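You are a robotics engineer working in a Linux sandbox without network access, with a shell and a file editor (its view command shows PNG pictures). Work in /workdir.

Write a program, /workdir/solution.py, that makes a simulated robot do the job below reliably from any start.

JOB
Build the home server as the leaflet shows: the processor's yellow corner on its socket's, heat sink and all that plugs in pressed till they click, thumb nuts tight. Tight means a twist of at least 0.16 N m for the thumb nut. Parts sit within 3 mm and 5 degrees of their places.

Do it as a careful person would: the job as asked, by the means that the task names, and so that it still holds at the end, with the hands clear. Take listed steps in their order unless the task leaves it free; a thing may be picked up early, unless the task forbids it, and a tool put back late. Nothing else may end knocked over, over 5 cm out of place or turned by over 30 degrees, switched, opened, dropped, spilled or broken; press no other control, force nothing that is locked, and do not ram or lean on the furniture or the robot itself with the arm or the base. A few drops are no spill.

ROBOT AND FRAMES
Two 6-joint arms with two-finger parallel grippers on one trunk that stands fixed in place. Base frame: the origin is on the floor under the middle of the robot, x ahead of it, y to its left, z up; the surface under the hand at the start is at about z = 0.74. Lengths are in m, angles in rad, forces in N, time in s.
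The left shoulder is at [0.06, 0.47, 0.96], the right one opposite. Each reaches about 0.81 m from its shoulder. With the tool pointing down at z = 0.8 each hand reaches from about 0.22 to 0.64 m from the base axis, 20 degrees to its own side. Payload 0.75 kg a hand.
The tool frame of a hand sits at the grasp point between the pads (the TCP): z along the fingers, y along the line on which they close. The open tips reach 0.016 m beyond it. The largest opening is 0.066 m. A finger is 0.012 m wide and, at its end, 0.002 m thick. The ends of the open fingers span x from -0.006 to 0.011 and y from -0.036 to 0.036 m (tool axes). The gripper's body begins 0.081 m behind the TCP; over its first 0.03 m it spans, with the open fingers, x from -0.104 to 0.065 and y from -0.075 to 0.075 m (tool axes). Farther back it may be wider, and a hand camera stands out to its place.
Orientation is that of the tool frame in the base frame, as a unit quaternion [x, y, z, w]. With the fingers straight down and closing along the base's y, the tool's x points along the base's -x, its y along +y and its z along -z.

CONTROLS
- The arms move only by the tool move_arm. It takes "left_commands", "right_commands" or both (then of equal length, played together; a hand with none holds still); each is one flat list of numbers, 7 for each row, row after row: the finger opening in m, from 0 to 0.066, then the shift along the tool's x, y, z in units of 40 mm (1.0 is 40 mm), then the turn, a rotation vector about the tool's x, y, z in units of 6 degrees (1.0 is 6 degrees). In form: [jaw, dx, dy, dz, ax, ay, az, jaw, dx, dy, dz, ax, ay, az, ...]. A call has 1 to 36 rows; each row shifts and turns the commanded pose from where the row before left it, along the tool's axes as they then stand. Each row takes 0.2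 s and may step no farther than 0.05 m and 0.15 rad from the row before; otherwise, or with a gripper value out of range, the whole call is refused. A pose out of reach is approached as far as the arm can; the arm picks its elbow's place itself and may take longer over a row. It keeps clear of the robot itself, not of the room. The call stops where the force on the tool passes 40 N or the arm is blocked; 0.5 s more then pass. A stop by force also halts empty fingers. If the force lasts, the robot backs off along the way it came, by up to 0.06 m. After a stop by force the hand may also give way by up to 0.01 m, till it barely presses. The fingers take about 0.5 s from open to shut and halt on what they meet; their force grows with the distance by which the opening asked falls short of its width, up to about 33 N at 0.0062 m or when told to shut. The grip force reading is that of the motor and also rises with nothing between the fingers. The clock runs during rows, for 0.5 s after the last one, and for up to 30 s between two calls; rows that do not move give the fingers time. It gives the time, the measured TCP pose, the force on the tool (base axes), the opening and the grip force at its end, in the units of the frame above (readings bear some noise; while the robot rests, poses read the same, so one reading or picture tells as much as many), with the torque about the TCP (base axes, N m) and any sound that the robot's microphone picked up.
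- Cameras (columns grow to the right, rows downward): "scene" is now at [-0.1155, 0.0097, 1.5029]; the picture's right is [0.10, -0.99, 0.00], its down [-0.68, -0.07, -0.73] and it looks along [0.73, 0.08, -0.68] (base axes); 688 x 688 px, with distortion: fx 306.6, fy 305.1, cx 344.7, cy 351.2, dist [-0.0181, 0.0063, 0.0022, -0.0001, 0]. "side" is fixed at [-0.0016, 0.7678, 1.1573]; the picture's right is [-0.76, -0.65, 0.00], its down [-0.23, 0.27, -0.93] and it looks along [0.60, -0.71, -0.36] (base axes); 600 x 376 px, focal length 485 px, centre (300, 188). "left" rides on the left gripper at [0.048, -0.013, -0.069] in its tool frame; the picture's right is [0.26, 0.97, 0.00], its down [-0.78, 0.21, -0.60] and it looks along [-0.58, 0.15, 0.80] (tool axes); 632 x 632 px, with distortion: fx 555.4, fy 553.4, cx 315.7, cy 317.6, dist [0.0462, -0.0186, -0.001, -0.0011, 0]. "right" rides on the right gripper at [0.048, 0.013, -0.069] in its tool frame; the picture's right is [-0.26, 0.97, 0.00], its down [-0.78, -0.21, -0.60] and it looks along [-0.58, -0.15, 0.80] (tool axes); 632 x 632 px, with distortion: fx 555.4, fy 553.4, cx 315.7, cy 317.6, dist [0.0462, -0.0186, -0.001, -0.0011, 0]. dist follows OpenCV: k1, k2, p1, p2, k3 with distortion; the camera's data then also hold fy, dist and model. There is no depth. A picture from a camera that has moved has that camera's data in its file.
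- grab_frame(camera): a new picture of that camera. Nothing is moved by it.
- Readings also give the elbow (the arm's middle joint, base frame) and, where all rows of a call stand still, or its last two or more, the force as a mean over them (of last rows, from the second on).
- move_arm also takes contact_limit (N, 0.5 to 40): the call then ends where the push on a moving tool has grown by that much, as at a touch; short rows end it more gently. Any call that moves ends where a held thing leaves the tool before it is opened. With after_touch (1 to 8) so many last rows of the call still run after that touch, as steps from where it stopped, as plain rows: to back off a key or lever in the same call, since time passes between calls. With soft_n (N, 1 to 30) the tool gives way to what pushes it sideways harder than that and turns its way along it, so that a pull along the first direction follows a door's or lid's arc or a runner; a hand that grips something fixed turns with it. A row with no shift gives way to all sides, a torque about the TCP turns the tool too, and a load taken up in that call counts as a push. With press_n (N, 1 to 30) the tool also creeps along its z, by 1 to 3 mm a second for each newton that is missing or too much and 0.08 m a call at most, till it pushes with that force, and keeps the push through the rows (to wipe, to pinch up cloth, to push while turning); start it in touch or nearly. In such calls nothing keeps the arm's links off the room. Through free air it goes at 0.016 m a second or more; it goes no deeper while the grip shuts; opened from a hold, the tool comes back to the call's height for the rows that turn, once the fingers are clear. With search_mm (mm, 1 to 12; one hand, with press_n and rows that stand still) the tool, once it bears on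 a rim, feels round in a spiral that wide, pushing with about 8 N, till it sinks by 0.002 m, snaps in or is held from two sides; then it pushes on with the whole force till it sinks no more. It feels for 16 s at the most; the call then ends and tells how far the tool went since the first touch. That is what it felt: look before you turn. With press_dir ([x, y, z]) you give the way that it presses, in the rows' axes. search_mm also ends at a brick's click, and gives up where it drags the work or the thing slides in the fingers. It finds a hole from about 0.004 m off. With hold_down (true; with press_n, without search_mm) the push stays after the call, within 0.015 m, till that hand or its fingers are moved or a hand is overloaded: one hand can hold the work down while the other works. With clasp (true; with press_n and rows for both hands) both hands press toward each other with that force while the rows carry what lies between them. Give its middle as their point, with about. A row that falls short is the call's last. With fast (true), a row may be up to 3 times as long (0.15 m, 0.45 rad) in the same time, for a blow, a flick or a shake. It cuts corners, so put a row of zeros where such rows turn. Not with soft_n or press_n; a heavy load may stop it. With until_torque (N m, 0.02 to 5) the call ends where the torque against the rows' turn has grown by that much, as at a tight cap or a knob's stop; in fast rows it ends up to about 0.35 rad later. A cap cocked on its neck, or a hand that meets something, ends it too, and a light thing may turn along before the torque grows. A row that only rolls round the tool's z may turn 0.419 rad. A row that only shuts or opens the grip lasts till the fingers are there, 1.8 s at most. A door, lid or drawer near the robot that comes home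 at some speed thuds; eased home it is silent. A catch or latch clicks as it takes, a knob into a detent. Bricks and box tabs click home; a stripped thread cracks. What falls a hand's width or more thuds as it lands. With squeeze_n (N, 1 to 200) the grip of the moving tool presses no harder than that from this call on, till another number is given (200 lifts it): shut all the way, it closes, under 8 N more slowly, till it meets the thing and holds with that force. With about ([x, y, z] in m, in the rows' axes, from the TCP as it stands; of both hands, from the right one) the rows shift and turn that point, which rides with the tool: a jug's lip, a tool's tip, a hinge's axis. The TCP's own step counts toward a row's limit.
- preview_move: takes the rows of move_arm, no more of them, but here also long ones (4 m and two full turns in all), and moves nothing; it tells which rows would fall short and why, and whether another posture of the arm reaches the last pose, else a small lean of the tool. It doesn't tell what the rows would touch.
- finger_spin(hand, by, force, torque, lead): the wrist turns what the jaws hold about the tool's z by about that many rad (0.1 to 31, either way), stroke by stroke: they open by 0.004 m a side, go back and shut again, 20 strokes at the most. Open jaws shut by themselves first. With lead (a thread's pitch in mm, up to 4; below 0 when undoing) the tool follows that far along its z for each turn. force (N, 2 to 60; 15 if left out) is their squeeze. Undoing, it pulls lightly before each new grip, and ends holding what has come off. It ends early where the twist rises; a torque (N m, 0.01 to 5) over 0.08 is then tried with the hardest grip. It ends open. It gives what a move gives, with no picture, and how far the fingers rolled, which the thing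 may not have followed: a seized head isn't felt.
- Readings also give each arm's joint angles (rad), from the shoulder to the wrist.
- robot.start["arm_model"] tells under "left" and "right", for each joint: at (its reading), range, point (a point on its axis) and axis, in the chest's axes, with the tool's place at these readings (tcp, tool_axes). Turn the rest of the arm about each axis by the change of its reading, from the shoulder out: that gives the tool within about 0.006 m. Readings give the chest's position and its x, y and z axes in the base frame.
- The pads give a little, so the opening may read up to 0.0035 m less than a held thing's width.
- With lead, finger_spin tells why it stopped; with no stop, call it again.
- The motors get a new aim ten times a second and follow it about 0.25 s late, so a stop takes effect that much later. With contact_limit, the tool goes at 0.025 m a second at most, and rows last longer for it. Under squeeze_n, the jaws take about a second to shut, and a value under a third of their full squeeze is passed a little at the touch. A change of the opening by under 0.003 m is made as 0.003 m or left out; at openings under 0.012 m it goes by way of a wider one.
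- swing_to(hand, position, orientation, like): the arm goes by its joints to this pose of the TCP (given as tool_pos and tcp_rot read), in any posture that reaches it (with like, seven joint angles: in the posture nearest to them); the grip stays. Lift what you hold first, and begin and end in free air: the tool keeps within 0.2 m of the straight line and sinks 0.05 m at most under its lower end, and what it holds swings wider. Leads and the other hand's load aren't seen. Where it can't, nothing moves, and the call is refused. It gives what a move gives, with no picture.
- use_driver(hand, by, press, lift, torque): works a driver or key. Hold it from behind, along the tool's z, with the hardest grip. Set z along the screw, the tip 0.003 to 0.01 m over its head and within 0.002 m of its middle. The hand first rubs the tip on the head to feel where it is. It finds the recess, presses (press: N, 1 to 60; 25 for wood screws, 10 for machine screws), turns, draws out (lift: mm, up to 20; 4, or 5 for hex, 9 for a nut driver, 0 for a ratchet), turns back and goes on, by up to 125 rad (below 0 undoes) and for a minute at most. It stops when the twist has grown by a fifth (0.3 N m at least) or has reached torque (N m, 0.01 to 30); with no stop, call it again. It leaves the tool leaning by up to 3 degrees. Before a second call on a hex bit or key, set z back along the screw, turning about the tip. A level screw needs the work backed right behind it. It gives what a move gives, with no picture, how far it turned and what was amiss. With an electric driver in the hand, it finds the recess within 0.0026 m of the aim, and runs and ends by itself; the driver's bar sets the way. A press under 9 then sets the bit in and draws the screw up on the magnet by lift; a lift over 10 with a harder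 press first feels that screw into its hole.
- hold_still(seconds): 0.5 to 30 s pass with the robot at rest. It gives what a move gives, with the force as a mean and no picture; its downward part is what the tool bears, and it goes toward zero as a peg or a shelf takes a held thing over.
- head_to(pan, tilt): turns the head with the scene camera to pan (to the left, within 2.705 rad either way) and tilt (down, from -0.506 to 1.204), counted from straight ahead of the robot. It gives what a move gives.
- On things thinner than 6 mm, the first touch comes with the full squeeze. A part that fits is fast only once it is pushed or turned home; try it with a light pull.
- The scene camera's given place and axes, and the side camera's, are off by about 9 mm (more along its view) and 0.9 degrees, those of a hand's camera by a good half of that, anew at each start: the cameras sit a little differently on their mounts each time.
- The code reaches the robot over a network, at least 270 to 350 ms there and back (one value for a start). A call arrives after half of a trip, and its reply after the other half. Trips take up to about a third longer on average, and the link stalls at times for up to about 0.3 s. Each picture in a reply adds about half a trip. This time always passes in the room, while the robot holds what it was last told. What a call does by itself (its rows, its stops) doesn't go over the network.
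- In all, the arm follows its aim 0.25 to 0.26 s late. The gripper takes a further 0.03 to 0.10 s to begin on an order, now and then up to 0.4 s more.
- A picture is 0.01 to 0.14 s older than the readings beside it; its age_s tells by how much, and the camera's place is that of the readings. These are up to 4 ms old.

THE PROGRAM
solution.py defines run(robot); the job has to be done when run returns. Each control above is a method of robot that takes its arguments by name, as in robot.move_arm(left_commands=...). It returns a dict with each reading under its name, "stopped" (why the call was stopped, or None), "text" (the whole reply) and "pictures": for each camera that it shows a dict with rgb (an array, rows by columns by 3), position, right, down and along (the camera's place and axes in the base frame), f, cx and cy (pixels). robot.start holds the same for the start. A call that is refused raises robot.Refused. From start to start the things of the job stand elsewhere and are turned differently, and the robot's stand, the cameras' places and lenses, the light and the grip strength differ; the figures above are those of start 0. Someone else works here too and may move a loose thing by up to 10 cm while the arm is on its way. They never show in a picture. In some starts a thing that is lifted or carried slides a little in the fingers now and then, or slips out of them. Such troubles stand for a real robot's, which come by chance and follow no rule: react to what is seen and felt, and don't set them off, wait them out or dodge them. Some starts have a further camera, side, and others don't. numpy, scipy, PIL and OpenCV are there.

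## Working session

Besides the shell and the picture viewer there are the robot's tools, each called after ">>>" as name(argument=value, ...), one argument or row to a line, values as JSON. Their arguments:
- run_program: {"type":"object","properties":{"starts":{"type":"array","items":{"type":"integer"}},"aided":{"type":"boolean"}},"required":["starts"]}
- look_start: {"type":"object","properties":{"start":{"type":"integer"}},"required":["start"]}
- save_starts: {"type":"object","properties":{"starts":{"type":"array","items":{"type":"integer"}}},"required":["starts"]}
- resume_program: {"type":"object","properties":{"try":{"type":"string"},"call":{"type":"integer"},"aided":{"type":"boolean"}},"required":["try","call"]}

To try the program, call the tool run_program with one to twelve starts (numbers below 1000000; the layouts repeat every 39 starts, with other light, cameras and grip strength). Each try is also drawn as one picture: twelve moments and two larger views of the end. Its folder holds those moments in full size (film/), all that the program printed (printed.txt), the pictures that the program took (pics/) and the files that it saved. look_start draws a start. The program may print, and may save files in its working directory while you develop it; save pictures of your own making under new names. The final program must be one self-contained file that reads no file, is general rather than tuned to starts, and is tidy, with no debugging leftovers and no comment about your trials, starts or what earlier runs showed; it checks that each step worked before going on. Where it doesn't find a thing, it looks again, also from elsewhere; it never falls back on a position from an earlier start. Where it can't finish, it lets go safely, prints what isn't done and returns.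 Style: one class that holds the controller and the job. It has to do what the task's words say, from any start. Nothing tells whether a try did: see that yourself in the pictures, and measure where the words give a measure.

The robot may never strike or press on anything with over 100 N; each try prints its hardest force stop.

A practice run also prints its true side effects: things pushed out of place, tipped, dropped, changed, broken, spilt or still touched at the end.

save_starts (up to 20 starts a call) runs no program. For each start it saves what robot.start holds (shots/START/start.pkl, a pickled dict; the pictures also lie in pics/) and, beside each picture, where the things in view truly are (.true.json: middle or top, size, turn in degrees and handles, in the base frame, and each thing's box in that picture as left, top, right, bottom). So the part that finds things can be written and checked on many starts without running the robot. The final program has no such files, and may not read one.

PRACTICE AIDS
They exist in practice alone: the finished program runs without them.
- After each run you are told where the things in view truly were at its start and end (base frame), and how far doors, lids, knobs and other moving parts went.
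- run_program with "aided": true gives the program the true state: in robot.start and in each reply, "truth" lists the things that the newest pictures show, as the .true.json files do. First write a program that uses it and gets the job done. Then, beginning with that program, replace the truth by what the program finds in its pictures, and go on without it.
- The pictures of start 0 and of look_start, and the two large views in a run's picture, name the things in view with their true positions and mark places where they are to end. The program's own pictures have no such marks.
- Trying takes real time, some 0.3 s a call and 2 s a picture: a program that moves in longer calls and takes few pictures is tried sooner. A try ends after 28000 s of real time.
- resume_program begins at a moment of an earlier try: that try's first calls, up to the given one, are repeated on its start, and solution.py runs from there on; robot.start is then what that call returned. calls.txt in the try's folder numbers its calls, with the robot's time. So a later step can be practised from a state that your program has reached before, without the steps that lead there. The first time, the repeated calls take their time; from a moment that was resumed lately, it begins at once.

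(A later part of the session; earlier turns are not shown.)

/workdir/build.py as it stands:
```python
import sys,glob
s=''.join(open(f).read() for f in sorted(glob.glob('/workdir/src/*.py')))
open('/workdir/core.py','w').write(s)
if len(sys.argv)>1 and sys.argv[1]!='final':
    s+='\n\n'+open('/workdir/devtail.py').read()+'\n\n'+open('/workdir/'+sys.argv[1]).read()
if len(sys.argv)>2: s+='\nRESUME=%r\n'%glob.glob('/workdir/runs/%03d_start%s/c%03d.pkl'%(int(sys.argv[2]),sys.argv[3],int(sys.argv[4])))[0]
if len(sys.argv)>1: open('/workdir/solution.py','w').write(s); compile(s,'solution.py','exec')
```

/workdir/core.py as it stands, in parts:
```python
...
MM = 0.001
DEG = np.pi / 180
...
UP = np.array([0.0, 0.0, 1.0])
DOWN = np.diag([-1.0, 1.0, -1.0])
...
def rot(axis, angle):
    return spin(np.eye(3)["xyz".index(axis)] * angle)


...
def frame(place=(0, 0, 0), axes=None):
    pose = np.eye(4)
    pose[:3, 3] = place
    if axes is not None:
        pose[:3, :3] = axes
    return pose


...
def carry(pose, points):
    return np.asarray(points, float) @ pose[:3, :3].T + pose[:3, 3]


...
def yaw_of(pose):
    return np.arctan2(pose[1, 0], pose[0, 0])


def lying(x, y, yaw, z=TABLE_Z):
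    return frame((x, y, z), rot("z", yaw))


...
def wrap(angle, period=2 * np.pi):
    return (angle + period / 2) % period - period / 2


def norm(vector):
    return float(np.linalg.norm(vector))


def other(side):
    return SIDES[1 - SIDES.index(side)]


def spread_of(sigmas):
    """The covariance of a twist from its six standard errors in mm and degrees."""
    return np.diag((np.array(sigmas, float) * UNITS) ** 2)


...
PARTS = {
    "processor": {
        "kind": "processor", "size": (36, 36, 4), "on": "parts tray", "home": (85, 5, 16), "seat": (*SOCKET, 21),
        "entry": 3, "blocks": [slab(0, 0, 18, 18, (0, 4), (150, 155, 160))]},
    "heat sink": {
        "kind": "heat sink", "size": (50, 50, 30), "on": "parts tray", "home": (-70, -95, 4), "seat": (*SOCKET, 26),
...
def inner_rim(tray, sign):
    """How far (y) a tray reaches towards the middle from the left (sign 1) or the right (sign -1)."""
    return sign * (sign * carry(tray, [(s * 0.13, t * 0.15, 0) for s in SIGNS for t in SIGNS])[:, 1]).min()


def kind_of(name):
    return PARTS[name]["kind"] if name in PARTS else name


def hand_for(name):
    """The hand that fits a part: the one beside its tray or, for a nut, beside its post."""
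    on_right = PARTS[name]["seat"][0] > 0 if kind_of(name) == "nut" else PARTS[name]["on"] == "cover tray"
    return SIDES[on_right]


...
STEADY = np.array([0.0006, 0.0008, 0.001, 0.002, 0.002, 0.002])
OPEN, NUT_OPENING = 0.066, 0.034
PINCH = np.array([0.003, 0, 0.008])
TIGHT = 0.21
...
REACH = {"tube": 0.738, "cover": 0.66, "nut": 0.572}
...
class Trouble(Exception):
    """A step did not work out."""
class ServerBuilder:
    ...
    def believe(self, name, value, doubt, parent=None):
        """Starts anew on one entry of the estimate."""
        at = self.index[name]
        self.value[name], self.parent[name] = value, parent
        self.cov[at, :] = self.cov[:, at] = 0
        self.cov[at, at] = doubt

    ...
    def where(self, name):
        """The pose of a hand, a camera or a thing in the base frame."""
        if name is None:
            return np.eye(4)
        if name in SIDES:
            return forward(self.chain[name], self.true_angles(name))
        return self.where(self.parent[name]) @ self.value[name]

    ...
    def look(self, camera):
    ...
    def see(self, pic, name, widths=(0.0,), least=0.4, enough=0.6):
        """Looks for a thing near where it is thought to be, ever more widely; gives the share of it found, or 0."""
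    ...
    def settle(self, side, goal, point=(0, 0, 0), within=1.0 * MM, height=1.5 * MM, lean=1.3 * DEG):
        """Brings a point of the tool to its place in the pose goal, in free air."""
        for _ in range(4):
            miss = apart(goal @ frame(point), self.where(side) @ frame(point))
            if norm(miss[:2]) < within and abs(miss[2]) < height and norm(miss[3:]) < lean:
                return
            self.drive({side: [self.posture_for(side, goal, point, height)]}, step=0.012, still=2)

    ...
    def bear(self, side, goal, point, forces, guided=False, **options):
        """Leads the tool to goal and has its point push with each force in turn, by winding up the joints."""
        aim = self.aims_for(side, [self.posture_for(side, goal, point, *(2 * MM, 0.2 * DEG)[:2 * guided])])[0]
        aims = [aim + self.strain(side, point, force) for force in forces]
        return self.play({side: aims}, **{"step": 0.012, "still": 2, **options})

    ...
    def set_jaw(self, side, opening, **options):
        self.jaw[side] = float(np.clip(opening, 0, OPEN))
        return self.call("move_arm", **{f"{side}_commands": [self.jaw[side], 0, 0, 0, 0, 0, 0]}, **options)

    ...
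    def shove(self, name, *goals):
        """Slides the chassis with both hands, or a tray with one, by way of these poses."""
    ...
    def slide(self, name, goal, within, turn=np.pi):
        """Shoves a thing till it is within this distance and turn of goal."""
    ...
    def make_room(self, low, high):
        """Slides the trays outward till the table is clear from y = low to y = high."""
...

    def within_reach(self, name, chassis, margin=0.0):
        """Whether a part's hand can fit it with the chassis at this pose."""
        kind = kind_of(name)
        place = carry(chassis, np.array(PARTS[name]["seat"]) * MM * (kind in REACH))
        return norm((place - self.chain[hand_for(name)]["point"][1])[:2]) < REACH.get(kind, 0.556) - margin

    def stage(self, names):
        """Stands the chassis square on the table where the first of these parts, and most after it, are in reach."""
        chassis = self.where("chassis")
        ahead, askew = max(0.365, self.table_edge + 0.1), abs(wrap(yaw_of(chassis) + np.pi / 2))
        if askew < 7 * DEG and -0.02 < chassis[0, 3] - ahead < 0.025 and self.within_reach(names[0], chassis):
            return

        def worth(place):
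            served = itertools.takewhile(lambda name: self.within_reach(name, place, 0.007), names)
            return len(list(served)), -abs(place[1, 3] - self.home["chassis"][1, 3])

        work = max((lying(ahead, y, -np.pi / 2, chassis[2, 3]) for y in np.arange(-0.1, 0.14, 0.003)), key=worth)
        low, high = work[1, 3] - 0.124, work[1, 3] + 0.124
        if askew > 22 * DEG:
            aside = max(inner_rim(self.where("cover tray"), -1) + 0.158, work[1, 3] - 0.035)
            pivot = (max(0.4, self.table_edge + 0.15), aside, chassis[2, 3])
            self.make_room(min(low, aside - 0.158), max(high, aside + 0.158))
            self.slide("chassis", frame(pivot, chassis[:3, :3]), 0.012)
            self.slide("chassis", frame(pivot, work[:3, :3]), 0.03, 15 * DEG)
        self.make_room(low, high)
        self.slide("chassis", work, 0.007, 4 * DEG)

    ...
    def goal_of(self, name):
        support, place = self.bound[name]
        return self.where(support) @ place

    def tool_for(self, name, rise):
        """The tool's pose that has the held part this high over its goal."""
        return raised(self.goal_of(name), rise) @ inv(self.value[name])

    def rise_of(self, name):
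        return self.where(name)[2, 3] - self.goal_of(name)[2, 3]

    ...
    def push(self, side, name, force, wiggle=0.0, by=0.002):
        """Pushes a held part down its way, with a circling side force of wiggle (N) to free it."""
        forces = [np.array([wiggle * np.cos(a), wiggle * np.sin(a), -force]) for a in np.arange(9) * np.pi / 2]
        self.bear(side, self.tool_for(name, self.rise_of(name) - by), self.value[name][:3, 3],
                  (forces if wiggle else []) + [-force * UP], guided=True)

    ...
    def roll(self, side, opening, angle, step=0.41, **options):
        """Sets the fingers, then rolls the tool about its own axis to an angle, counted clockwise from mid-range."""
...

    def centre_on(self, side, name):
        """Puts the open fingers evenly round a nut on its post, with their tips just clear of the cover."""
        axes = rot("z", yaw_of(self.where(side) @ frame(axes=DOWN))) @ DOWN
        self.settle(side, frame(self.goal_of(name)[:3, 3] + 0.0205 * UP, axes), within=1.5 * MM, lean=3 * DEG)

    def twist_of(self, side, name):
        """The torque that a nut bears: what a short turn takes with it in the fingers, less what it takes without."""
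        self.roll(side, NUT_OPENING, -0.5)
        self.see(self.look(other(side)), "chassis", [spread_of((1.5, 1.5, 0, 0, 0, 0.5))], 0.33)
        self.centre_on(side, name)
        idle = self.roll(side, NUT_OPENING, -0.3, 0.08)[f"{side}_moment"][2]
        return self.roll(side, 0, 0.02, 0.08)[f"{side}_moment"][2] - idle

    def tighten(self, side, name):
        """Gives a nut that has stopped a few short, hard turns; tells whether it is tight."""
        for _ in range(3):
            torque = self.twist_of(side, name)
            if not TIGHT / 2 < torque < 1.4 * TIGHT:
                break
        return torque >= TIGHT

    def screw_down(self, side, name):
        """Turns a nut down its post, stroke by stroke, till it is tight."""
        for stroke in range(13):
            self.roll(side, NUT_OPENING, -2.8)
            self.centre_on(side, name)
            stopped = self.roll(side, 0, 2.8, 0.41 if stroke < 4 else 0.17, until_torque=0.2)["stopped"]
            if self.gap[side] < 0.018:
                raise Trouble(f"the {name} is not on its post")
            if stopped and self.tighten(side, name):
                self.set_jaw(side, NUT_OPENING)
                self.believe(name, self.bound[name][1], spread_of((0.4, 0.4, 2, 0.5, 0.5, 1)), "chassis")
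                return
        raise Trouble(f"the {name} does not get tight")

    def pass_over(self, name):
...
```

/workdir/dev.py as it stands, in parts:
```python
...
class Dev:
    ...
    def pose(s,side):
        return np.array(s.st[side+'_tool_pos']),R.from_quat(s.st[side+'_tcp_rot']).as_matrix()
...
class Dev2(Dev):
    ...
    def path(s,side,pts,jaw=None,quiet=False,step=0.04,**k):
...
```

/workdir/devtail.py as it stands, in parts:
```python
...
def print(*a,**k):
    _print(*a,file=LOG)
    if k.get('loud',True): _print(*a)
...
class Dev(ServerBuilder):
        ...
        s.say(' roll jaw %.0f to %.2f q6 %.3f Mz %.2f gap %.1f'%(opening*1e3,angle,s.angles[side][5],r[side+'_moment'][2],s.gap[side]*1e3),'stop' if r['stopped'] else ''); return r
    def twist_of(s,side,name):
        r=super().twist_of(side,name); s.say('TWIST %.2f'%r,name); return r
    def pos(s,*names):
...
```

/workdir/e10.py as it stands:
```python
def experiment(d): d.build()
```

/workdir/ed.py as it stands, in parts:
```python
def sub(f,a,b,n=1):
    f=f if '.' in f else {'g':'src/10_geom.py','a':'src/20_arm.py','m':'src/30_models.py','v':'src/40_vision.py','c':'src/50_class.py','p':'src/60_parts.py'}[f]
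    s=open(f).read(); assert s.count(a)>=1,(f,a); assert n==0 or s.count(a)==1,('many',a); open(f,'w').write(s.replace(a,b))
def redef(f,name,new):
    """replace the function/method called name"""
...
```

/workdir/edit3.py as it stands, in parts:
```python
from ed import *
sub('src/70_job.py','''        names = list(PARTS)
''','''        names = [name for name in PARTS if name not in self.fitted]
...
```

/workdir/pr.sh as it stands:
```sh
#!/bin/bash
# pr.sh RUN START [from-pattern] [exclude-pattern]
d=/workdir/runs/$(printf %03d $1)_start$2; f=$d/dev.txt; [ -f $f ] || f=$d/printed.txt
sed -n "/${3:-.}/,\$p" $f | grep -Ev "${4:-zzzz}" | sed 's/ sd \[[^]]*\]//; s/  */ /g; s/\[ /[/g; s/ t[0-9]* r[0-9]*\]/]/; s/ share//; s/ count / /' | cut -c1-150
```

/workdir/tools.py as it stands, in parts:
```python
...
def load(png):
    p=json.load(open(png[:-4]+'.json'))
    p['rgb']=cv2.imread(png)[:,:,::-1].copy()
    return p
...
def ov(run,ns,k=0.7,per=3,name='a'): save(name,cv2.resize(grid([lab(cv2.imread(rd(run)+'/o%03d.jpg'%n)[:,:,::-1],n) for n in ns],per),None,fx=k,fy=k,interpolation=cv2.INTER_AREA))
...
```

View /workdir/runs/031_start21/film.png

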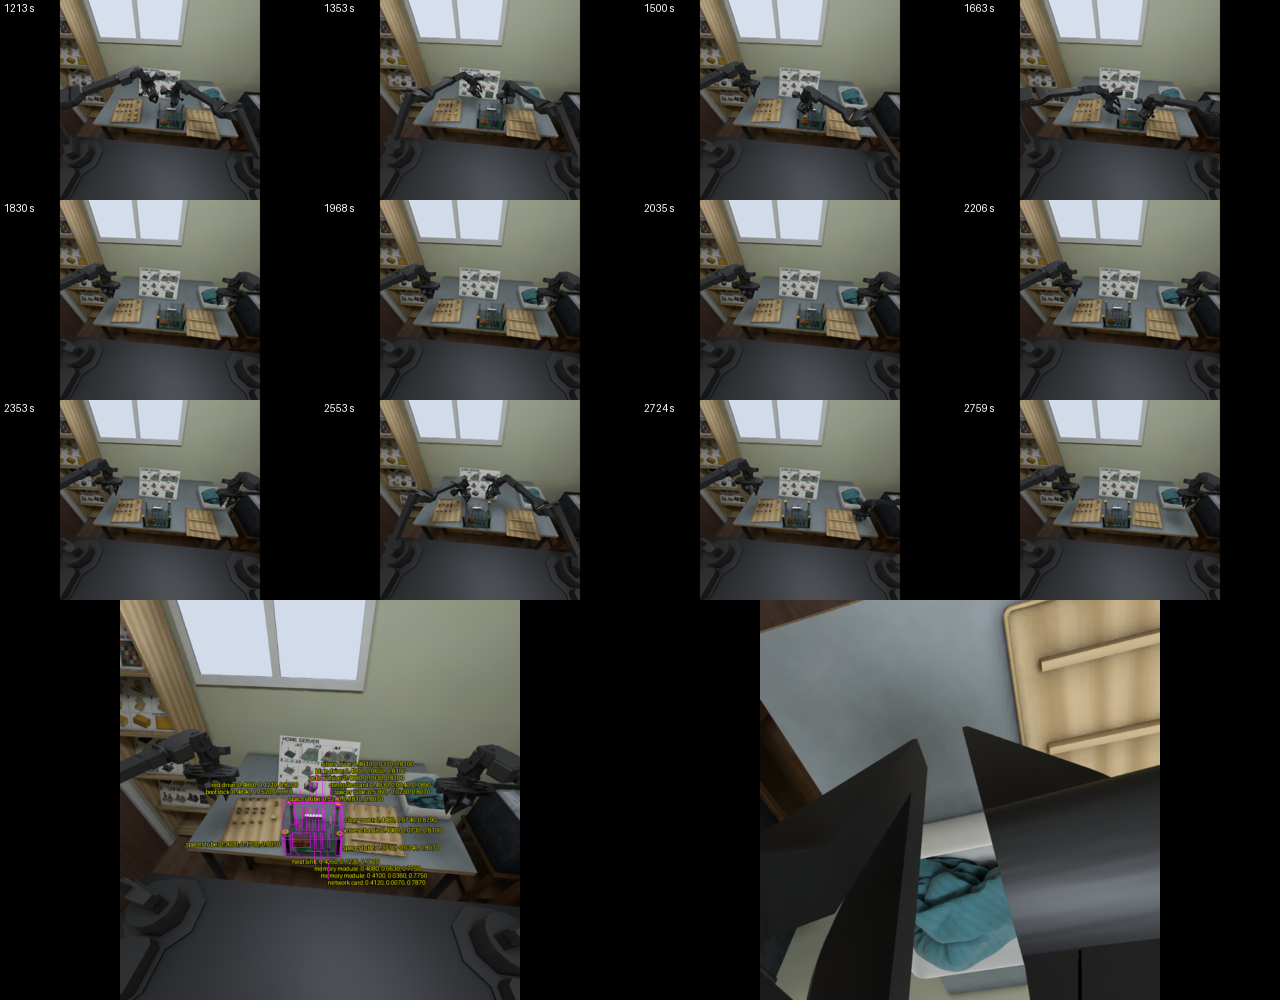

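```bash
cd /workdir && ./pr.sh 31 21 'MARK shove chassis' 'settle|pic .* (parts tray)' | grep -E 'haul right|POS|HOLD|call|MARK|nut|roll|bear' | grep -v 'jaw 34' | cut -c1-120 | head -110; python3 - <<'E'
import pickle
L=pickle.load(open('runs/031_start21/log.pkl','rb'))
for c in (976,977,978,979,980):
    k,a,r=L[c-576]; print(c,r['text'].split('\n')[0][:200],r['right_joint angles'],r['left_joint angles'],r['right_force'],r['left_force'])
E
```

```text
[952] MARK shove chassis
[954] HOLD chassis 9 of 9 left [-104.0 82.0 55.9] tilt 55 right [103.9 -81.3 55.9] tilt 55 goal [444.0 80.0] -90.0
[968] haul right pull [0. 0.] F [-8.6 -5.1 5.5] gap 13.8 at [360.1 -146.7 788.4]
[969] haul right pull [2.7 5.4] F [-12.1 -13.3 6.9] gap 13.8 at [362.1 -143.4 787.9]
[970] haul right pull [4.9 10.2] F [-10.7 -17.9 8.1] gap 10.6 at [362.3 -123.5 785.3]
[971] haul right pull [5.4 11.5] F [-7.5 -14.4 3.9] gap 10.2 at [362.1 -101.4 784.8]
[972] haul right pull [5.9 12. ] F [-6.1 -7.9 -3.5] gap 9.9 at [360.5 -83.2 784.5]
[973] haul right pull [5.7 11.3] F [-6.2 -11.1 -0.1] gap 9.6 at [360.8 -65.3 784.3]
[974] haul right pull [5. 10.2] F [-5.3 -7.8 -3.4] gap 9.3 at [363.3 -49.6 783.9]
[975] haul right pull [4.8 10.3] F [-5.2 -10.4 1.4] gap 9.0 at [364.6 -36.1 783.9]
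[976] haul right pull [4.4 10.2] F [-5.2 -7.8 0.9] gap 9.0 at [365.5 -20.0 783.7]
[977] haul right pull [3.8 9.7] F [2.4 -4.7 -1.6] gap 9.0 at [365.7 -19.6 783.6]
[978] haul right pull [3.2 9.2] F [-0.8 -5.8 1.2] gap 9.0 at [365.8 -19.6 783.6]
[979] haul right pull [2.6 8.7] F [-0.5 -4.7 -0.7] gap 9.0 at [365.6 -19.5 783.5]
 !call 980 move_arm stopped in row 1 (left hand): the arm was blocked; the commanded pose is now the measured one
[989] POS chassis [445.0 72.0 741.0] yaw -86.5 tilt 0.0
[989] MARK shove chassis
[991] HOLD chassis 2 of 2 left [-102.2 82.1 62.2] tilt 40 right [103.9 -81.3 55.9] tilt 55 goal [444.0 80.0] -90.0
[1008] haul right pull [0. 0.] F [-4.8 -4.7 4.2] gap 13.8 at [370.6 -35.1 790.6]
[1009] haul right pull [1.6 5.4] F [6.3 -6. -0.5] gap 13.8 at [371.0 -34.5 790.6]
[1010] haul right pull [3.1 10.7] F [-8.1 -22.6 11.9] gap 13.8 at [371.1 -34.3 790.4]
[1011] haul right pull [2.6 10.9] F [-8.1 -19.8 5.9] gap 10.6 at [367.8 -25.0 789.9]
[1012] haul right pull [2. 11.] F [-4.8 -19.3 5.2] gap 10.6 at [367.7 -24.7 789.9]
[1022] POS chassis [446.3 72.0 740.9] yaw -87.0 tilt 0.0
[1022] MARK shove chassis
[1024] HOLD chassis 2 of 2 left [-102.2 82.1 62.2] tilt 40 right [103.9 -81.3 55.9] tilt 55 goal [444.0 80.0] -90.0
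[1039] haul right pull [0. 0.] F [-4. -5.6 5.2] gap 13.8 at [370.0 -33.2 789.8]
[1040] haul right pull [1.5 5.1] F [7.5 -2.8 -2.4] gap 13.8 at [370.0 -32.6 789.4]
[1041] haul right pull [2.9 10. ] F [-8.7 -23.1 12.6] gap 13.8 at [370.1 -32.4 789.3]
[1042] haul right pull [2.2 10.1] F [-6.8 -15.8 6.3] gap 10.9 at [366.9 -23.4 789.1]
[1043] haul right pull [1.5 9.9] F [-5.9 -17.8 6.1] gap 10.6 at [366.8 -23.1 789.1]
[1053] POS chassis [446.1 72.5 740.9] yaw -86.9 tilt 0.0
[1053] MARK shove chassis
[1055] HOLD chassis 2 of 2 left [-102.2 82.1 62.2] tilt 40 right [103.9 -81.3 55.9] tilt 55 goal [444.0 80.0] -90.0
[1070] haul right pull [0. 0.] F [-6.5 -6.6 5.2] gap 13.8 at [369.9 -33.2 789.9]
[1071] haul right pull [1.4 4.9] F [6.5 -4.2 -1.8] gap 13.8 at [369.9 -32.7 789.8]
[1072] haul right pull [2.6 9.5] F [-13.1 -24.3 12.8] gap 13.8 at [370.1 -32.3 789.3]
[1073] haul right pull [3.4 13.3] F [-9.8 -25.9 10.4] gap 13.4 at [369.6 -30.7 788.7]
[1074] haul right pull [2.6 12.9] F [-1.4 -18.4 4.5] gap 10.6 at [366.7 -23.1 788.7]
[1084] POS chassis [445.0 74.1 740.9] yaw -87.3 tilt 0.0
[1085] GRIP left far left thumb nut merit 0.95 [0.0 0.0 19.0] tilt 0
[1087] pic 188 left far left thumb nut 0.42 27 move [-0.3 -0.0 -0.0 0.0 -0.0 -0.0]
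[1087] pic 188 left far left thumb nut 0.43 28 move [-0.3 0.0 -0.1 0.1 -0.1 2.5]
[1100] pic 190 left far left thumb nut 0.81 54 move [0.1 -0.3 0.4 -0.5 -0.4 0.1]
[1100] pic 190 left far left thumb nut 0.80 54 move [0.1 -0.3 0.4 -0.5 0.0 -0.3]
[1104] pic 191 left far left thumb nut 0.76 51 move [0.0 -0.0 -0.0 -0.1 0.0 0.0]
[1104] pic 191 left far left thumb nut 0.75 50 move [-0.0 -0.1 0.0 -0.2 0.1 0.0]
[1108] bear [0. 0. 0.] F [-4.2 2.5 1.9] [1.1 1.2 9.8 -0.2 0.3 0.1] gap 23.7
[1109] bear [-0. -0. -4.] F [17.8 -11.4 -0.8] [0.2 0.5 5.2 -0.1 0.2 0.1] gap 23.7
[1110] bear [1.5 0. -3. ] F [2.7 -2. -2.1] [0.4 0.1 6.1 0.1 -0.0 0.1] gap 23.7
[1112] MARK screw far left thumb nut
[1115] roll jaw 0 to 2.80 q6 -2.735 Mz 0.15 gap 22.7 
[1117] roll jaw 0 to 2.80 q6 -2.738 Mz 0.08 gap 23.0 
[1123] roll jaw 0 to 2.80 q6 -2.733 Mz 0.12 gap 23.0 
[1126] roll jaw 0 to 2.80 q6 -2.737 Mz 0.11 gap 23.0 
[1128] roll jaw 0 to 2.80 q6 -2.733 Mz 0.14 gap 23.4 
[1132] roll jaw 0 to 2.80 q6 -2.735 Mz 0.15 gap 23.0 
[1135] roll jaw 0 to 2.80 q6 -2.735 Mz 0.17 gap 19.2 
 !call 1138 move_arm stopped in row 7 (left hand): the torque grew by the amount asked; the commanded pose is now the me
[1138] roll jaw 0 to 2.80 q6 2.126 Mz -0.12 gap 0.0 stop
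Trouble: the far left thumb nut is not on its post
[1138] REGROUP far left thumb nut
[1138] MARK regroup
[1150] pic 194 left far left thumb nut 0.89 95 move [0.1 -0.1 -7.3 0.2 -0.3 0.3]
[1150] MARK install far left thumb nut
[1150] GRIP left far left thumb nut merit 0.94 [0.0 0.0 19.0] tilt 0
[1152] pic 195 left far left thumb nut 0.87 82 move [0.1 0.3 -0.6 -0.1 0.0 -0.0]
[1161] bear [1.5 0. -3. ] F [-4.8 3.6 8.4] [-0.2 0.3 -0.7 0.4 -0.2 -0.0] gap 23.7
[1163] MARK screw far left thumb nut
 !call 1169 move_arm stopped in row 4 (left hand): the torque grew by the amount asked; the commanded pose is now the me
[1169] roll jaw 0 to 2.80 q6 2.258 Mz -0.32 gap 22.4 stop
[1176] roll jaw 0 to 0.02 q6 0.079 Mz 0.33 gap 22.4 
[1176] TWIST 0.19 far left thumb nut
[1184] roll jaw 0 to 0.02 q6 0.073 Mz 0.27 gap 22.7 
[1184] TWIST 0.20 far left thumb nut
[1190] roll jaw 0 to 0.02 q6 0.073 Mz 0.22 gap 23.7 
[1190] TWIST 0.15 far left thumb nut
 !call 1193 move_arm stopped in row 4 (left hand): the torque grew by the amount asked; the commanded pose is now the me
[1193] roll jaw 0 to 2.80 q6 2.302 Mz -0.20 gap 23.0 stop
[1197] roll jaw 0 to 0.02 q6 0.091 Mz 0.28 gap 22.7 
[1197] TWIST 0.19 far left thumb nut
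[1201] roll jaw 0 to 0.02 q6 0.086 Mz 0.26 gap 22.7 
[1201] TWIST 0.15 far left thumb nut
[1205] roll jaw 0 to 0.02 q6 0.094 Mz 0.28 gap 23.0 
[1205] TWIST 0.23 far left thumb nut
[1208] pic 202 right far left thumb nut 0.74 75 move [-0.2 -0.1 -0.9 -0.3 -0.1 0.6]
[1208] SITS far left thumb nut True [-0.1 -0.0 -0.9 -0.3 -0.1 0.6]
[1208] MARK tidy
[1208] MARK shove cover tray
[1210] HOLD cover tray 13 of 13 right [128.2 13.0 22.0] tilt 0 goal [536.5 -199.4] -92.3
[1217] haul right pull [0. 0.] F [1.4 -0.8 4.3] gap 3.5 at [445.4 -444.2 755.7]
[1218] haul right pull [-0. 0.1] F [-8.2 -1.8 3.8] gap 3.5 at [446.0 -427.9 755.8]
[1219] haul right pull [-0.6 0.7] F [-8.6 -3. 4.3] gap 3.5 at [447.8 -413.3 755.8]
[1220] haul right pull [-0.4 1.1] F [-7.6 -4.6 3.5] gap 3.5 at [446.5 -395.3 755.7]
[1221] haul right pull [-0.4 1.4] F [-8.9 -5.9 6.3] gap 3.5 at [447.3 -378.0 755.7]
[1222] haul right pull [-0.1 1.7] F [-8.2 -5.2 4.1] gap 3.5 at [447.0 -361.4 755.5]
[1223] haul right pull [0.2 1.9] F [-7.6 -5.5 6.4] gap 3.5 at [447.5 -343.7 755.5]
[1224] haul right pull [-0.1 2.3] F [-6.3 -5.9 7.4] gap 3.5 at [449.6 -327.9 755.3]
[1225] haul right pull [0.8 1.4] F [-12.2 -4. 7.6] gap 3.5 at [463.0 -320.3 755.2]
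[1226] haul right pull [1.1 -0.1] F [-12.1 -3.4 8.7] gap 3.5 at [481.6 -317.2 755.4]
[1227] haul right pull [1. -0.9] F [-14. -1.5 9.4] gap 3.5 at [501.3 -320.8 755.4]
[1228] haul right pull [0.5 -1.4] F [-15. -2.4 11.7] gap 3.5 at [520.7 -323.6 755.3]
[1234] POS cover tray [534.4 -197.4 742.2] yaw -92.1 tilt 0.1
976 t: 2178.1 [0.688, 0.803, 0.0, 1.588, 1.306, 0.885, -2.234] [0.283, 0.829, 0.0, 1.499, 1.211, 0.956, -2.096] [-5.2, -7.8, 0.9] [11.2, -19.5, -15.6]
977 t: 2179.4 [0.689, 0.805, 0.0, 1.587, 1.304, 0.883, -2.231] [0.281, 0.829, 0.0, 1.501, 1.213, 0.956, -2.098] [2.4, -4.7, -1.6] [-11.8, -12.7, 1.5]
978 t: 2180.5 [0.689, 0.805, 0.0, 1.587, 1.304, 0.881, -2.231] [0.281, 0.829, 0.0, 1.501, 1.213, 0.956, -2.1] [-0.8, -5.8, 1.2] [-18.9, -12.0, 2.7]
979 t: 2181.6 [0.689, 0.805, 0.0, 1.587, 1.304, 0.881, -2.231] [0.279, 0.829, 0.0, 1.499, 1.213, 0.958, -2.1] [-0.5, -4.7, -0.7] [-12.2, -13.8, 0.1]
980 t: 2183.2 [0.689, 0.805, 0.0, 1.587, 1.302, 0.885, -2.231] [0.281, 0.831, 0.0, 1.499, 1.215, 0.958, -2.1] [0.6, 1.1, 0.9] [-3.9, 1.2, 0.3]
```

```bash
cd /workdir && python3 - <<'E'
import pickle,numpy as np
from scipy.spatial.transform import Rotation as R
L=pickle.load(open('runs/031_start21/log.pkl','rb'))
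for c,s in ((663,'right'),(671,'right'),(760,'right'),(944,'left'),(949,'left'),(1176,'left'),(1184,'left'),(1190,'left'),(1197,'left'),(1201,'left'),(1205,'left'),(658,'right'),(755,'right'),(818,'left'),(936,'left'),(1135,'left'),(1169,'left'),(1193,'left'),(1132,'left')):
    a,b=L[c-577][2],L[c-576][2]
    Rm=R.from_quat(b[s+'_tcp_rot']).as_matrix()
    d=(np.array(b[s+'_tool_pos'])-a[s+'_tool_pos'])@Rm*1e3
    print(c,s,'shift tool',d.round(1),'M',a[s+'_moment'],b[s+'_moment'],'F',(np.array(b[s+'_force'])@Rm).round(0),'gap',b[s+'_finger_gap'],b[s+'_grip_force'],'q6',a[s+'_joint angles'][6],b[s+'_joint angles'][6])
E
python3 - <<'E'
import sys; sys.path.insert(0,'/workdir')
from tools import *
ov((31,21),[188,190,193,196,197,202],0.7)
E
```

```text
663 right shift tool [ 1.1  1.3 -0.4] M [-0.07, 0.05, 0.11] [0.06, -0.21, 0.4] F [16.  1.  3.] gap 0.023 32.2 q6 -0.323 -0.014
671 right shift tool [1.4 1.7 0.4] M [-0.12, 0.03, 0.11] [-0.05, -0.28, 0.47] F [-1. -0.  0.] gap 0.023 32.1 q6 -0.325 -0.017
760 right shift tool [ 0.5  1.1 -0.3] M [-0.05, -0.06, 0.1] [-0.03, -0.15, 0.43] F [ 0. -0. -0.] gap 0.023 32.3 q6 -0.347 -0.033
944 left shift tool [1.1 1.  0.2] M [-0.1, -0.04, 0.11] [0.12, 0.26, 0.33] F [-3. -0. -6.] gap 0.023 32.4 q6 0.363 0.059
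949 left shift tool [ 0.3 -0.5 -0.2] M [-0.08, 0.06, 0.14] [-0.1, -0.03, 0.52] F [-7. -1.  0.] gap 0.023 31.6 q6 0.368 0.063
1176 left shift tool [ 3.  -0.1  0.1] M [-0.04, 0.02, 0.14] [-0.09, -0.09, 0.33] F [-9. -3. -1.] gap 0.0224 31.9 q6 0.393 0.079
1184 left shift tool [2.7 0.7 0.2] M [-0.01, 0.13, 0.07] [0.02, -0.2, 0.27] F [ 9. -1. -3.] gap 0.0227 31.7 q6 0.386 0.073
1190 left shift tool [ 0.5 -0.3 -0.2] M [0.13, 0.02, 0.07] [-0.14, -0.12, 0.22] F [ 1. -0.  0.] gap 0.0237 31.6 q6 0.387 0.073
1197 left shift tool [3.  1.5 0.2] M [0.03, 0.07, 0.09] [-0.03, -0.19, 0.28] F [-0. -2. -4.] gap 0.0227 32.0 q6 0.405 0.091
1201 left shift tool [3.9 0.7 0.2] M [0.02, -0.11, 0.11] [0.06, -0.2, 0.26] F [ 8.  1. -3.] gap 0.0227 31.8 q6 0.403 0.086
1205 left shift tool [ 3.   0.5 -0.1] M [0.05, 0.09, 0.05] [-0.01, -0.13, 0.28] F [ 6.  0. -2.] gap 0.023 32.2 q6 0.407 0.094
658 right shift tool [ 0.2 -0.9 -0.2] M [-0.11, 0.01, -0.03] [-0.12, -0.07, -0.31] F [ 2.  9. -3.] gap 0.023 31.8 q6 -2.798 1.789
755 right shift tool [-1.4  1.  -0.2] M [0.08, -0.03, -0.03] [-0.11, -0.07, -0.28] F [-0.  0.  1.] gap 0.023 31.8 q6 -2.806 1.766
818 left shift tool [11.9 -4.7 -1.8] M [0.0, 0.07, 0.1] [0.07, 0.1, -0.09] F [ 6.  8. -0.] gap 0.0 25.2 q6 2.787 -2.211
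936 left shift tool [ 3.7 -0.9 -0.4] M [-0.09, -0.05, 0.0] [0.18, 0.09, -0.24] F [ 1. -1.  1.] gap 0.023 32.2 q6 2.827 1.965
1135 left shift tool [ 6.2 -2.6  1.1] M [0.01, -0.15, 0.12] [0.06, -0.02, 0.17] F [1. 0. 1.] gap 0.0192 31.7 q6 2.85 -2.735
1169 left shift tool [ 4.3  0.6 -0.6] M [0.01, -0.08, -0.06] [0.07, 0.22, -0.32] F [ 7. -8. -1.] gap 0.0224 31.5 q6 2.855 2.258
1193 left shift tool [2.4 0.3 0.3] M [0.12, 0.0, 0.08] [0.04, 0.15, -0.2] F [-2.  2.  2.] gap 0.023 31.9 q6 2.873 2.302
1132 left shift tool [ 0.4 -0.4 -0.1] M [0.12, 0.01, 0.09] [0.07, -0.09, 0.15] F [5. 3. 0.] gap 0.023 31.5 q6 2.848 -2.735
```

View /workdir/v/a.png

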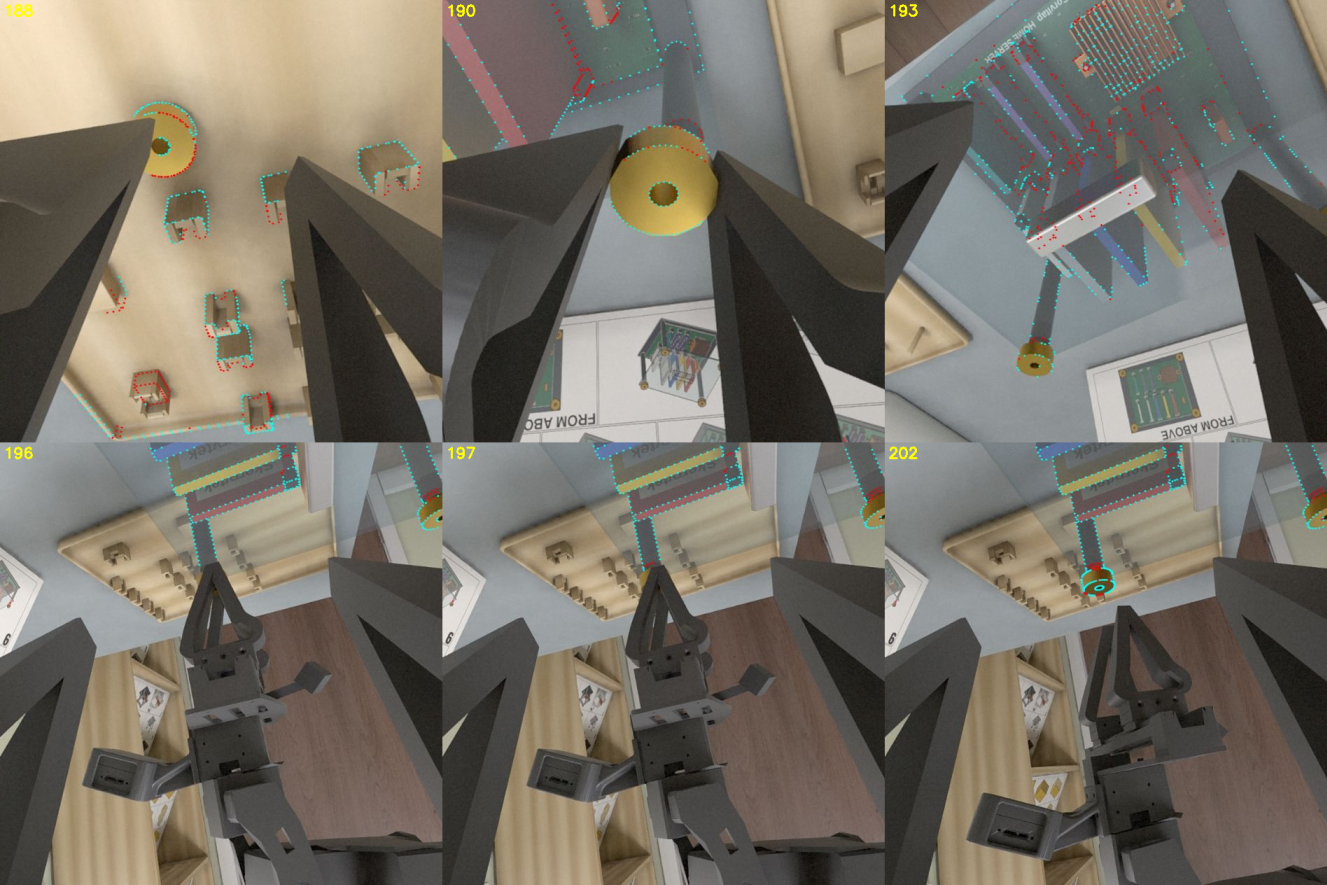

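```bash
cd /workdir && python3 - <<'E'
from ed import *
J='src/70_job.py'; S='src/55_stage.py'
redef(J,'centre_on','''
    def centre_on(self, side, name, aside=0.0012):
        """Puts the open fingers evenly round a nut on its post, which then lies aside of the tool's axis."""
        axes = rot("z", yaw_of(self.where(side) @ frame(axes=DOWN))) @ DOWN
        goal = frame(self.goal_of(name)[:3, 3] + 0.0193 * UP, axes) @ frame((-aside, 0, 0))
        self.settle(side, goal, within=1.3 * MM, lean=3 * DEG)
''')
redef(J,'twist_of','''
    def twist_of(self, side, name, angle):
        """The torque that a nut bears: what a short turn takes with it in the fingers, less what it takes without."""
        self.set_jaw(side, NUT_OPENING)
        self.see(self.look(other(side)), "chassis", [spread_of((1.5, 1.5, 0, 0, 0, 0.5))], 0.33)
        self.centre_on(side, name)
        self.roll(side, NUT_OPENING, angle - 0.2)
        self.centre_on(side, name, PINCH[0])
        idle = self.roll(side, NUT_OPENING, angle, 0.08)[f"{side}_moment"][2]
        torque = self.roll(side, 0, angle + 0.34, 0.08)[f"{side}_moment"][2] - idle
        if self.gap[side] < 0.018:
            raise Trouble(f"the {name} is not on its post")
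        return torque
''')
redef(J,'tighten','''
    def tighten(self, side, name):
        """Gives a nut that has stopped a few short, hard turns; tells whether it is tight."""
        most = 0.0
        for angle in (-0.34, -0.17, 0.0):
            most = max(most, self.twist_of(side, name, angle))
            if not TIGHT / 2 < most < 1.4 * TIGHT:
                break
        return most >= TIGHT
''')
redef(J,'screw_down','''
    def screw_down(self, side, name):
        """Turns a nut down its post, stroke by stroke, till it is tight; as it seats, the fingers may roll off it."""
        brisk = min(4, self.rise_of(name) / MM - 1.5)
        for stroke in range(13):
            self.roll(side, NUT_OPENING, -2.8)
            self.centre_on(side, name)
            stopped = self.roll(side, 0, 2.8, 0.41 if stroke < brisk else 0.17, until_torque=0.15)["stopped"]
            if (stopped or self.gap[side] < 0.0215) and self.tighten(side, name):
                self.set_jaw(side, NUT_OPENING)
                self.believe(name, self.bound[name][1], spread_of((0.4, 0.4, 2, 0.5, 0.5, 1)), "chassis")
                return
        raise Trouble(f"the {name} does not get tight")
''')
sub('c','OPEN, NUT_OPENING = 0.066, 0.034','OPEN, NUT_OPENING = 0.066, 0.037')
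sub('p','''        self.bear(side, self.tool_for(name, self.rise_of(name) - by), self.value[name][:3, 3],
                  (forces if wiggle else []) + [-force * UP], guided=True)''','''        self.bear(side, self.tool_for(name, self.rise_of(name) - by), self.value[name][:3, 3],
                  (forces if wiggle else []) + [-force * UP], guided=kind_of(name) not in ("tube", "nut"))''')
redef(S,'within_reach','''
    def spare_reach(self, name, chassis):
        """How much farther off a part's seat could be for its hand, with the chassis at this pose."""
        kind = kind_of(name)
        place = carry(chassis, np.array(PARTS[name]["seat"]) * MM * (kind in REACH))
        return REACH.get(kind, 0.556) - norm((place - self.chain[hand_for(name)]["point"][1])[:2])

    def work_place(self, names, ahead, margin):
        """The pose for the chassis at which the first of these parts, and most after it, are in reach."""
        def worth(place):
            spares = [self.spare_reach(name, place) for name in names]
            served = len(list(itertools.takewhile(lambda spare: spare >= margin, spares)))
            return served, min(spares[0], margin), -abs(place[1, 3] - self.home["chassis"][1, 3])

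        height = self.where("chassis")[2, 3]
        return max((lying(ahead, y, -np.pi / 2, height) for y in np.arange(-0.1, 0.14, 0.003)), key=worth)

    def turn_chassis(self, work):
        """Turns the chassis round, well back from the table's edge and clear of the trays."""
        aside = max(inner_rim(self.where("cover tray"), -1) + 0.158, work[1, 3] - 0.035)
        pivot = (max(0.4, self.table_edge + 0.15), aside, work[2, 3])
        self.make_room(min(work[1, 3] - 0.124, aside - 0.158), max(work[1, 3] + 0.124, aside + 0.158))
        self.slide("chassis", frame(pivot, self.where("chassis")[:3, :3]), 0.012)
        self.slide("chassis", frame(pivot, work[:3, :3]), 0.03, 15 * DEG)
''')
redef(S,'stage','''
    def stage(self, names):
        """Stands the chassis square on the table where the first of these parts is in reach."""
        ahead = max(0.365, self.table_edge + 0.1)
        for attempt in range(6):
            chassis = self.where("chassis")
            askew, beyond = abs(wrap(yaw_of(chassis) + np.pi / 2)), chassis[0, 3] - ahead
            if askew < 7 * DEG and -0.015 < beyond < 0.025 and self.spare_reach(names[0], chassis) > 0:
                return
            work = self.work_place(names, ahead, 0.008 + 0.003 * attempt)
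            if askew > 22 * DEG:
                self.turn_chassis(work)
            self.make_room(work[1, 3] - 0.124, work[1, 3] + 0.124)
            self.shove("chassis", work)
        raise Trouble("the chassis does not slide into place")
''')
sub('devtail.py','''def twist_of(s,side,name):
        r=super().twist_of(side,name)''','''def twist_of(s,side,name,a):
        r=super().twist_of(side,name,a)''')
E
grep -n within_reach src/*.py *.py | grep -v core.py | grep -v solution.py; python3 build.py e10.py
```

```text
(no output)
```

>>> run_program(
  starts=[6,27],
  aided=true,
)

```text
start 6: the program ran to its end; ended at 590 s after 221 calls; force stops 0; side effects: server processor on the floor; picture: runs/032_start6/film.png
truly, at the start (base frame, m): server chassis middle [0.455, -0.075, 0.81], turned -165.0 degrees; processor middle [0.502, 0.129, 0.758], turned -85.0 degrees; spacer tube middle [0.603, -0.255, 0.803], turned -90.0 degrees; spacer tube middle [0.603, -0.315, 0.803], turned -90.0 degrees; spacer tube middle [0.603, -0.375, 0.803], turned -90.0 degrees; spacer tube middle [0.603, -0.435, 0.803], turned -90.0 degrees; clear cover middle [0.455, -0.345, 0.771], turned -90.0 degrees; heat sink middle [0.39, 0.276, 0.759], turned -85.0 degrees; memory module middle [0.488, 0.309, 0.762], turned -85.0 degrees; memory module middle [0.491, 0.269, 0.762], turned -85.0 degrees; boot stick middle [0.597, 0.137, 0.765], turned -85.0 degrees; network card middle [0.494, 0.229, 0.775], turned -85.0 degrees; controller card middle [0.497, 0.189, 0.777], turned -85.0 degrees; red drive middle [0.589, 0.237, 0.797], turned -85.0 degrees; yellow drive middle [0.582, 0.316, 0.797], turned -85.0 degrees; blue drive middle [0.592, 0.197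, 0.797], turned -85.0 degrees
truly, at the end (base frame, m): server chassis middle [0.394, 0.029, 0.81], turned -91.0 degrees; processor middle [0.328, 0.396, 0.018], turned 81.0 degrees; spacer tube middle [0.603, -0.255, 0.803], turned -90.0 degrees; spacer tube middle [0.603, -0.315, 0.803], turned -90.0 degrees; spacer tube middle [0.603, -0.375, 0.803], turned -90.0 degrees; spacer tube middle [0.603, -0.435, 0.803], turned -90.0 degrees; clear cover middle [0.455, -0.345, 0.771], turned -90.0 degrees; heat sink middle [0.392, 0.361, 0.759], turned -84.0 degrees; memory module middle [0.489, 0.396, 0.762], turned -84.0 degrees; memory module middle [0.493, 0.357, 0.762], turned -84.0 degrees; boot stick middle [0.601, 0.226, 0.765], turned -84.0 degrees; network card middle [0.497, 0.317, 0.775], turned -84.0 degrees; controller card middle [0.501, 0.277, 0.777], turned -84.0 degrees; red drive middle [0.591, 0.326, 0.797], turned -84.0 degrees; yellow drive middle [0.583, 0.406, 0.797], turned -84.0 degrees; blue drive middle [0.595, 0.286, 0.797], turned -84.0 degrees
   !call 163 move_arm stopped in row 23 (left hand): the held thing left the tool; the commanded pose is now the measured one
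   !heard 163 thud, thud, thud
Trouble: the left hand was stopped on its way
[163 t374 r288] REGROUP processor
Trouble: the processor is not to be found
[178 t425 r345] REGROUP processor
Trouble: the processor is not to be found
[191 t474 r389] REGROUP processor
Trouble: the processor is not to be found
[204 t523 r430] REGROUP processor
Trouble: the processor is not to be found
Stopped: the processor could not be fitted. Not done: processor, heat sink, first memory module, second memory module, controller card, network card, boot stick, grey drive, blue drive, yellow drive, red drive, far left spacer tube, near left spacer tube, far right spacer tube, near right spacer tube, clear cover, far right thumb nut, near right thumb nut, near left thumb nut, far left thumb nut.
[221 t589 r479] end

start 27: the program ran to its end; ended at 1394 s after 661 calls; force stops 0; side effects: server spacer on the floor; picture: runs/032_start27/film.png
truly, at the start (base frame, m): server chassis middle [0.481, -0.119, 0.81], turned 15.0 degrees; processor middle [0.54, 0.073, 0.758], turned -91.0 degrees; spacer tube middle [0.625, -0.316, 0.803], turned -88.0 degrees; spacer tube middle [0.627, -0.376, 0.803], turned -88.0 degrees; spacer tube middle [0.629, -0.436, 0.803], turned -88.0 degrees; spacer tube middle [0.631, -0.496, 0.803], turned -88.0 degrees; clear cover middle [0.46, -0.436, 0.771], turned -176.0 degrees; heat sink middle [0.443, 0.23, 0.759], turned -91.0 degrees; memory module middle [0.543, 0.253, 0.762], turned -91.0 degrees; memory module middle [0.543, 0.213, 0.762], turned -91.0 degrees; boot stick middle [0.635, 0.072, 0.765], turned -91.0 degrees; network card middle [0.542, 0.173, 0.775], turned -91.0 degrees; controller card middle [0.541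, 0.133, 0.777], turned -91.0 degrees; red drive middle [0.637, 0.172, 0.797], turned -91.0 degrees; yellow drive middle [0.638, 0.252, 0.797], turned -91.0 degrees; blue drive middle [0.636, 0.132, 0.797], turned -91.0 degrees
truly, at the end (base frame, m): server chassis middle [0.444, -0.089, 0.81], turned -88.0 degrees; processor middle [0.402, -0.038, 0.763], turned -88.0 degrees; spacer tube middle [0.522, 0.016, 0.807], turned 0.0 degrees; spacer tube middle [0.625, -0.377, 0.803], turned -88.0 degrees; spacer tube middle [0.301, -0.003, 0.007], turned -140.0 degrees; spacer tube middle [0.629, -0.497, 0.803], turned -88.0 degrees; clear cover middle [0.458, -0.436, 0.771], turned -177.0 degrees; heat sink middle [0.402, -0.038, 0.781], turned -88.0 degrees; memory module middle [0.404, -0.098, 0.775], turned -88.0 degrees; memory module middle [0.405, -0.125, 0.774], turned -88.0 degrees; boot stick middle [0.482, -0.011, 0.778], turned -87.0 degrees; network card middle [0.406, -0.154, 0.787], turned -88.0 degrees; controller card middle [0.487, -0.159, 0.789], turned -88.0 degrees; red drive middle [0.483, -0.042, 0.81], turned -88.0 degrees; yellow drive middle [0.484, -0.07, 0.81], turned -88.0 degrees; blue drive middle [0.485, -0.098, 0.81], turned -88.0 degrees
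[35 t109 r91] HUNT 12 clear cover True [-19.8 -24.4  -1.9  -0.5  -0.8  91.5]
Trouble: the left hand cannot reach that far
[308 t670 r507] REGROUP controller card
   !heard 469 pop
Trouble: the left hand has no clear way
[612 t1273 r906] REGROUP near left spacer tube
Trouble: the left hand has no clear way
[625 t1308 r932] REGROUP near left spacer tube
   !call 629 move_arm stopped in row 11 (right hand): the held thing left the tool; the commanded pose is now the measured one
   !heard 629 thud, thud
Trouble: the right hand was stopped on its way
[629 t1320 r939] REGROUP near left spacer tube
Trouble: the near left spacer tube is not to be found
[643 t1351 r957] REGROUP near left spacer tube
Trouble: the near left spacer tube is not to be found
Stopped: the near left spacer tube could not be fitted. Not done: near left spacer tube, far right spacer tube, near right spacer tube, clear cover, far right thumb nut, near right thumb nut, near left thumb nut, far left thumb nut.
[661 t1393 r977] end
```

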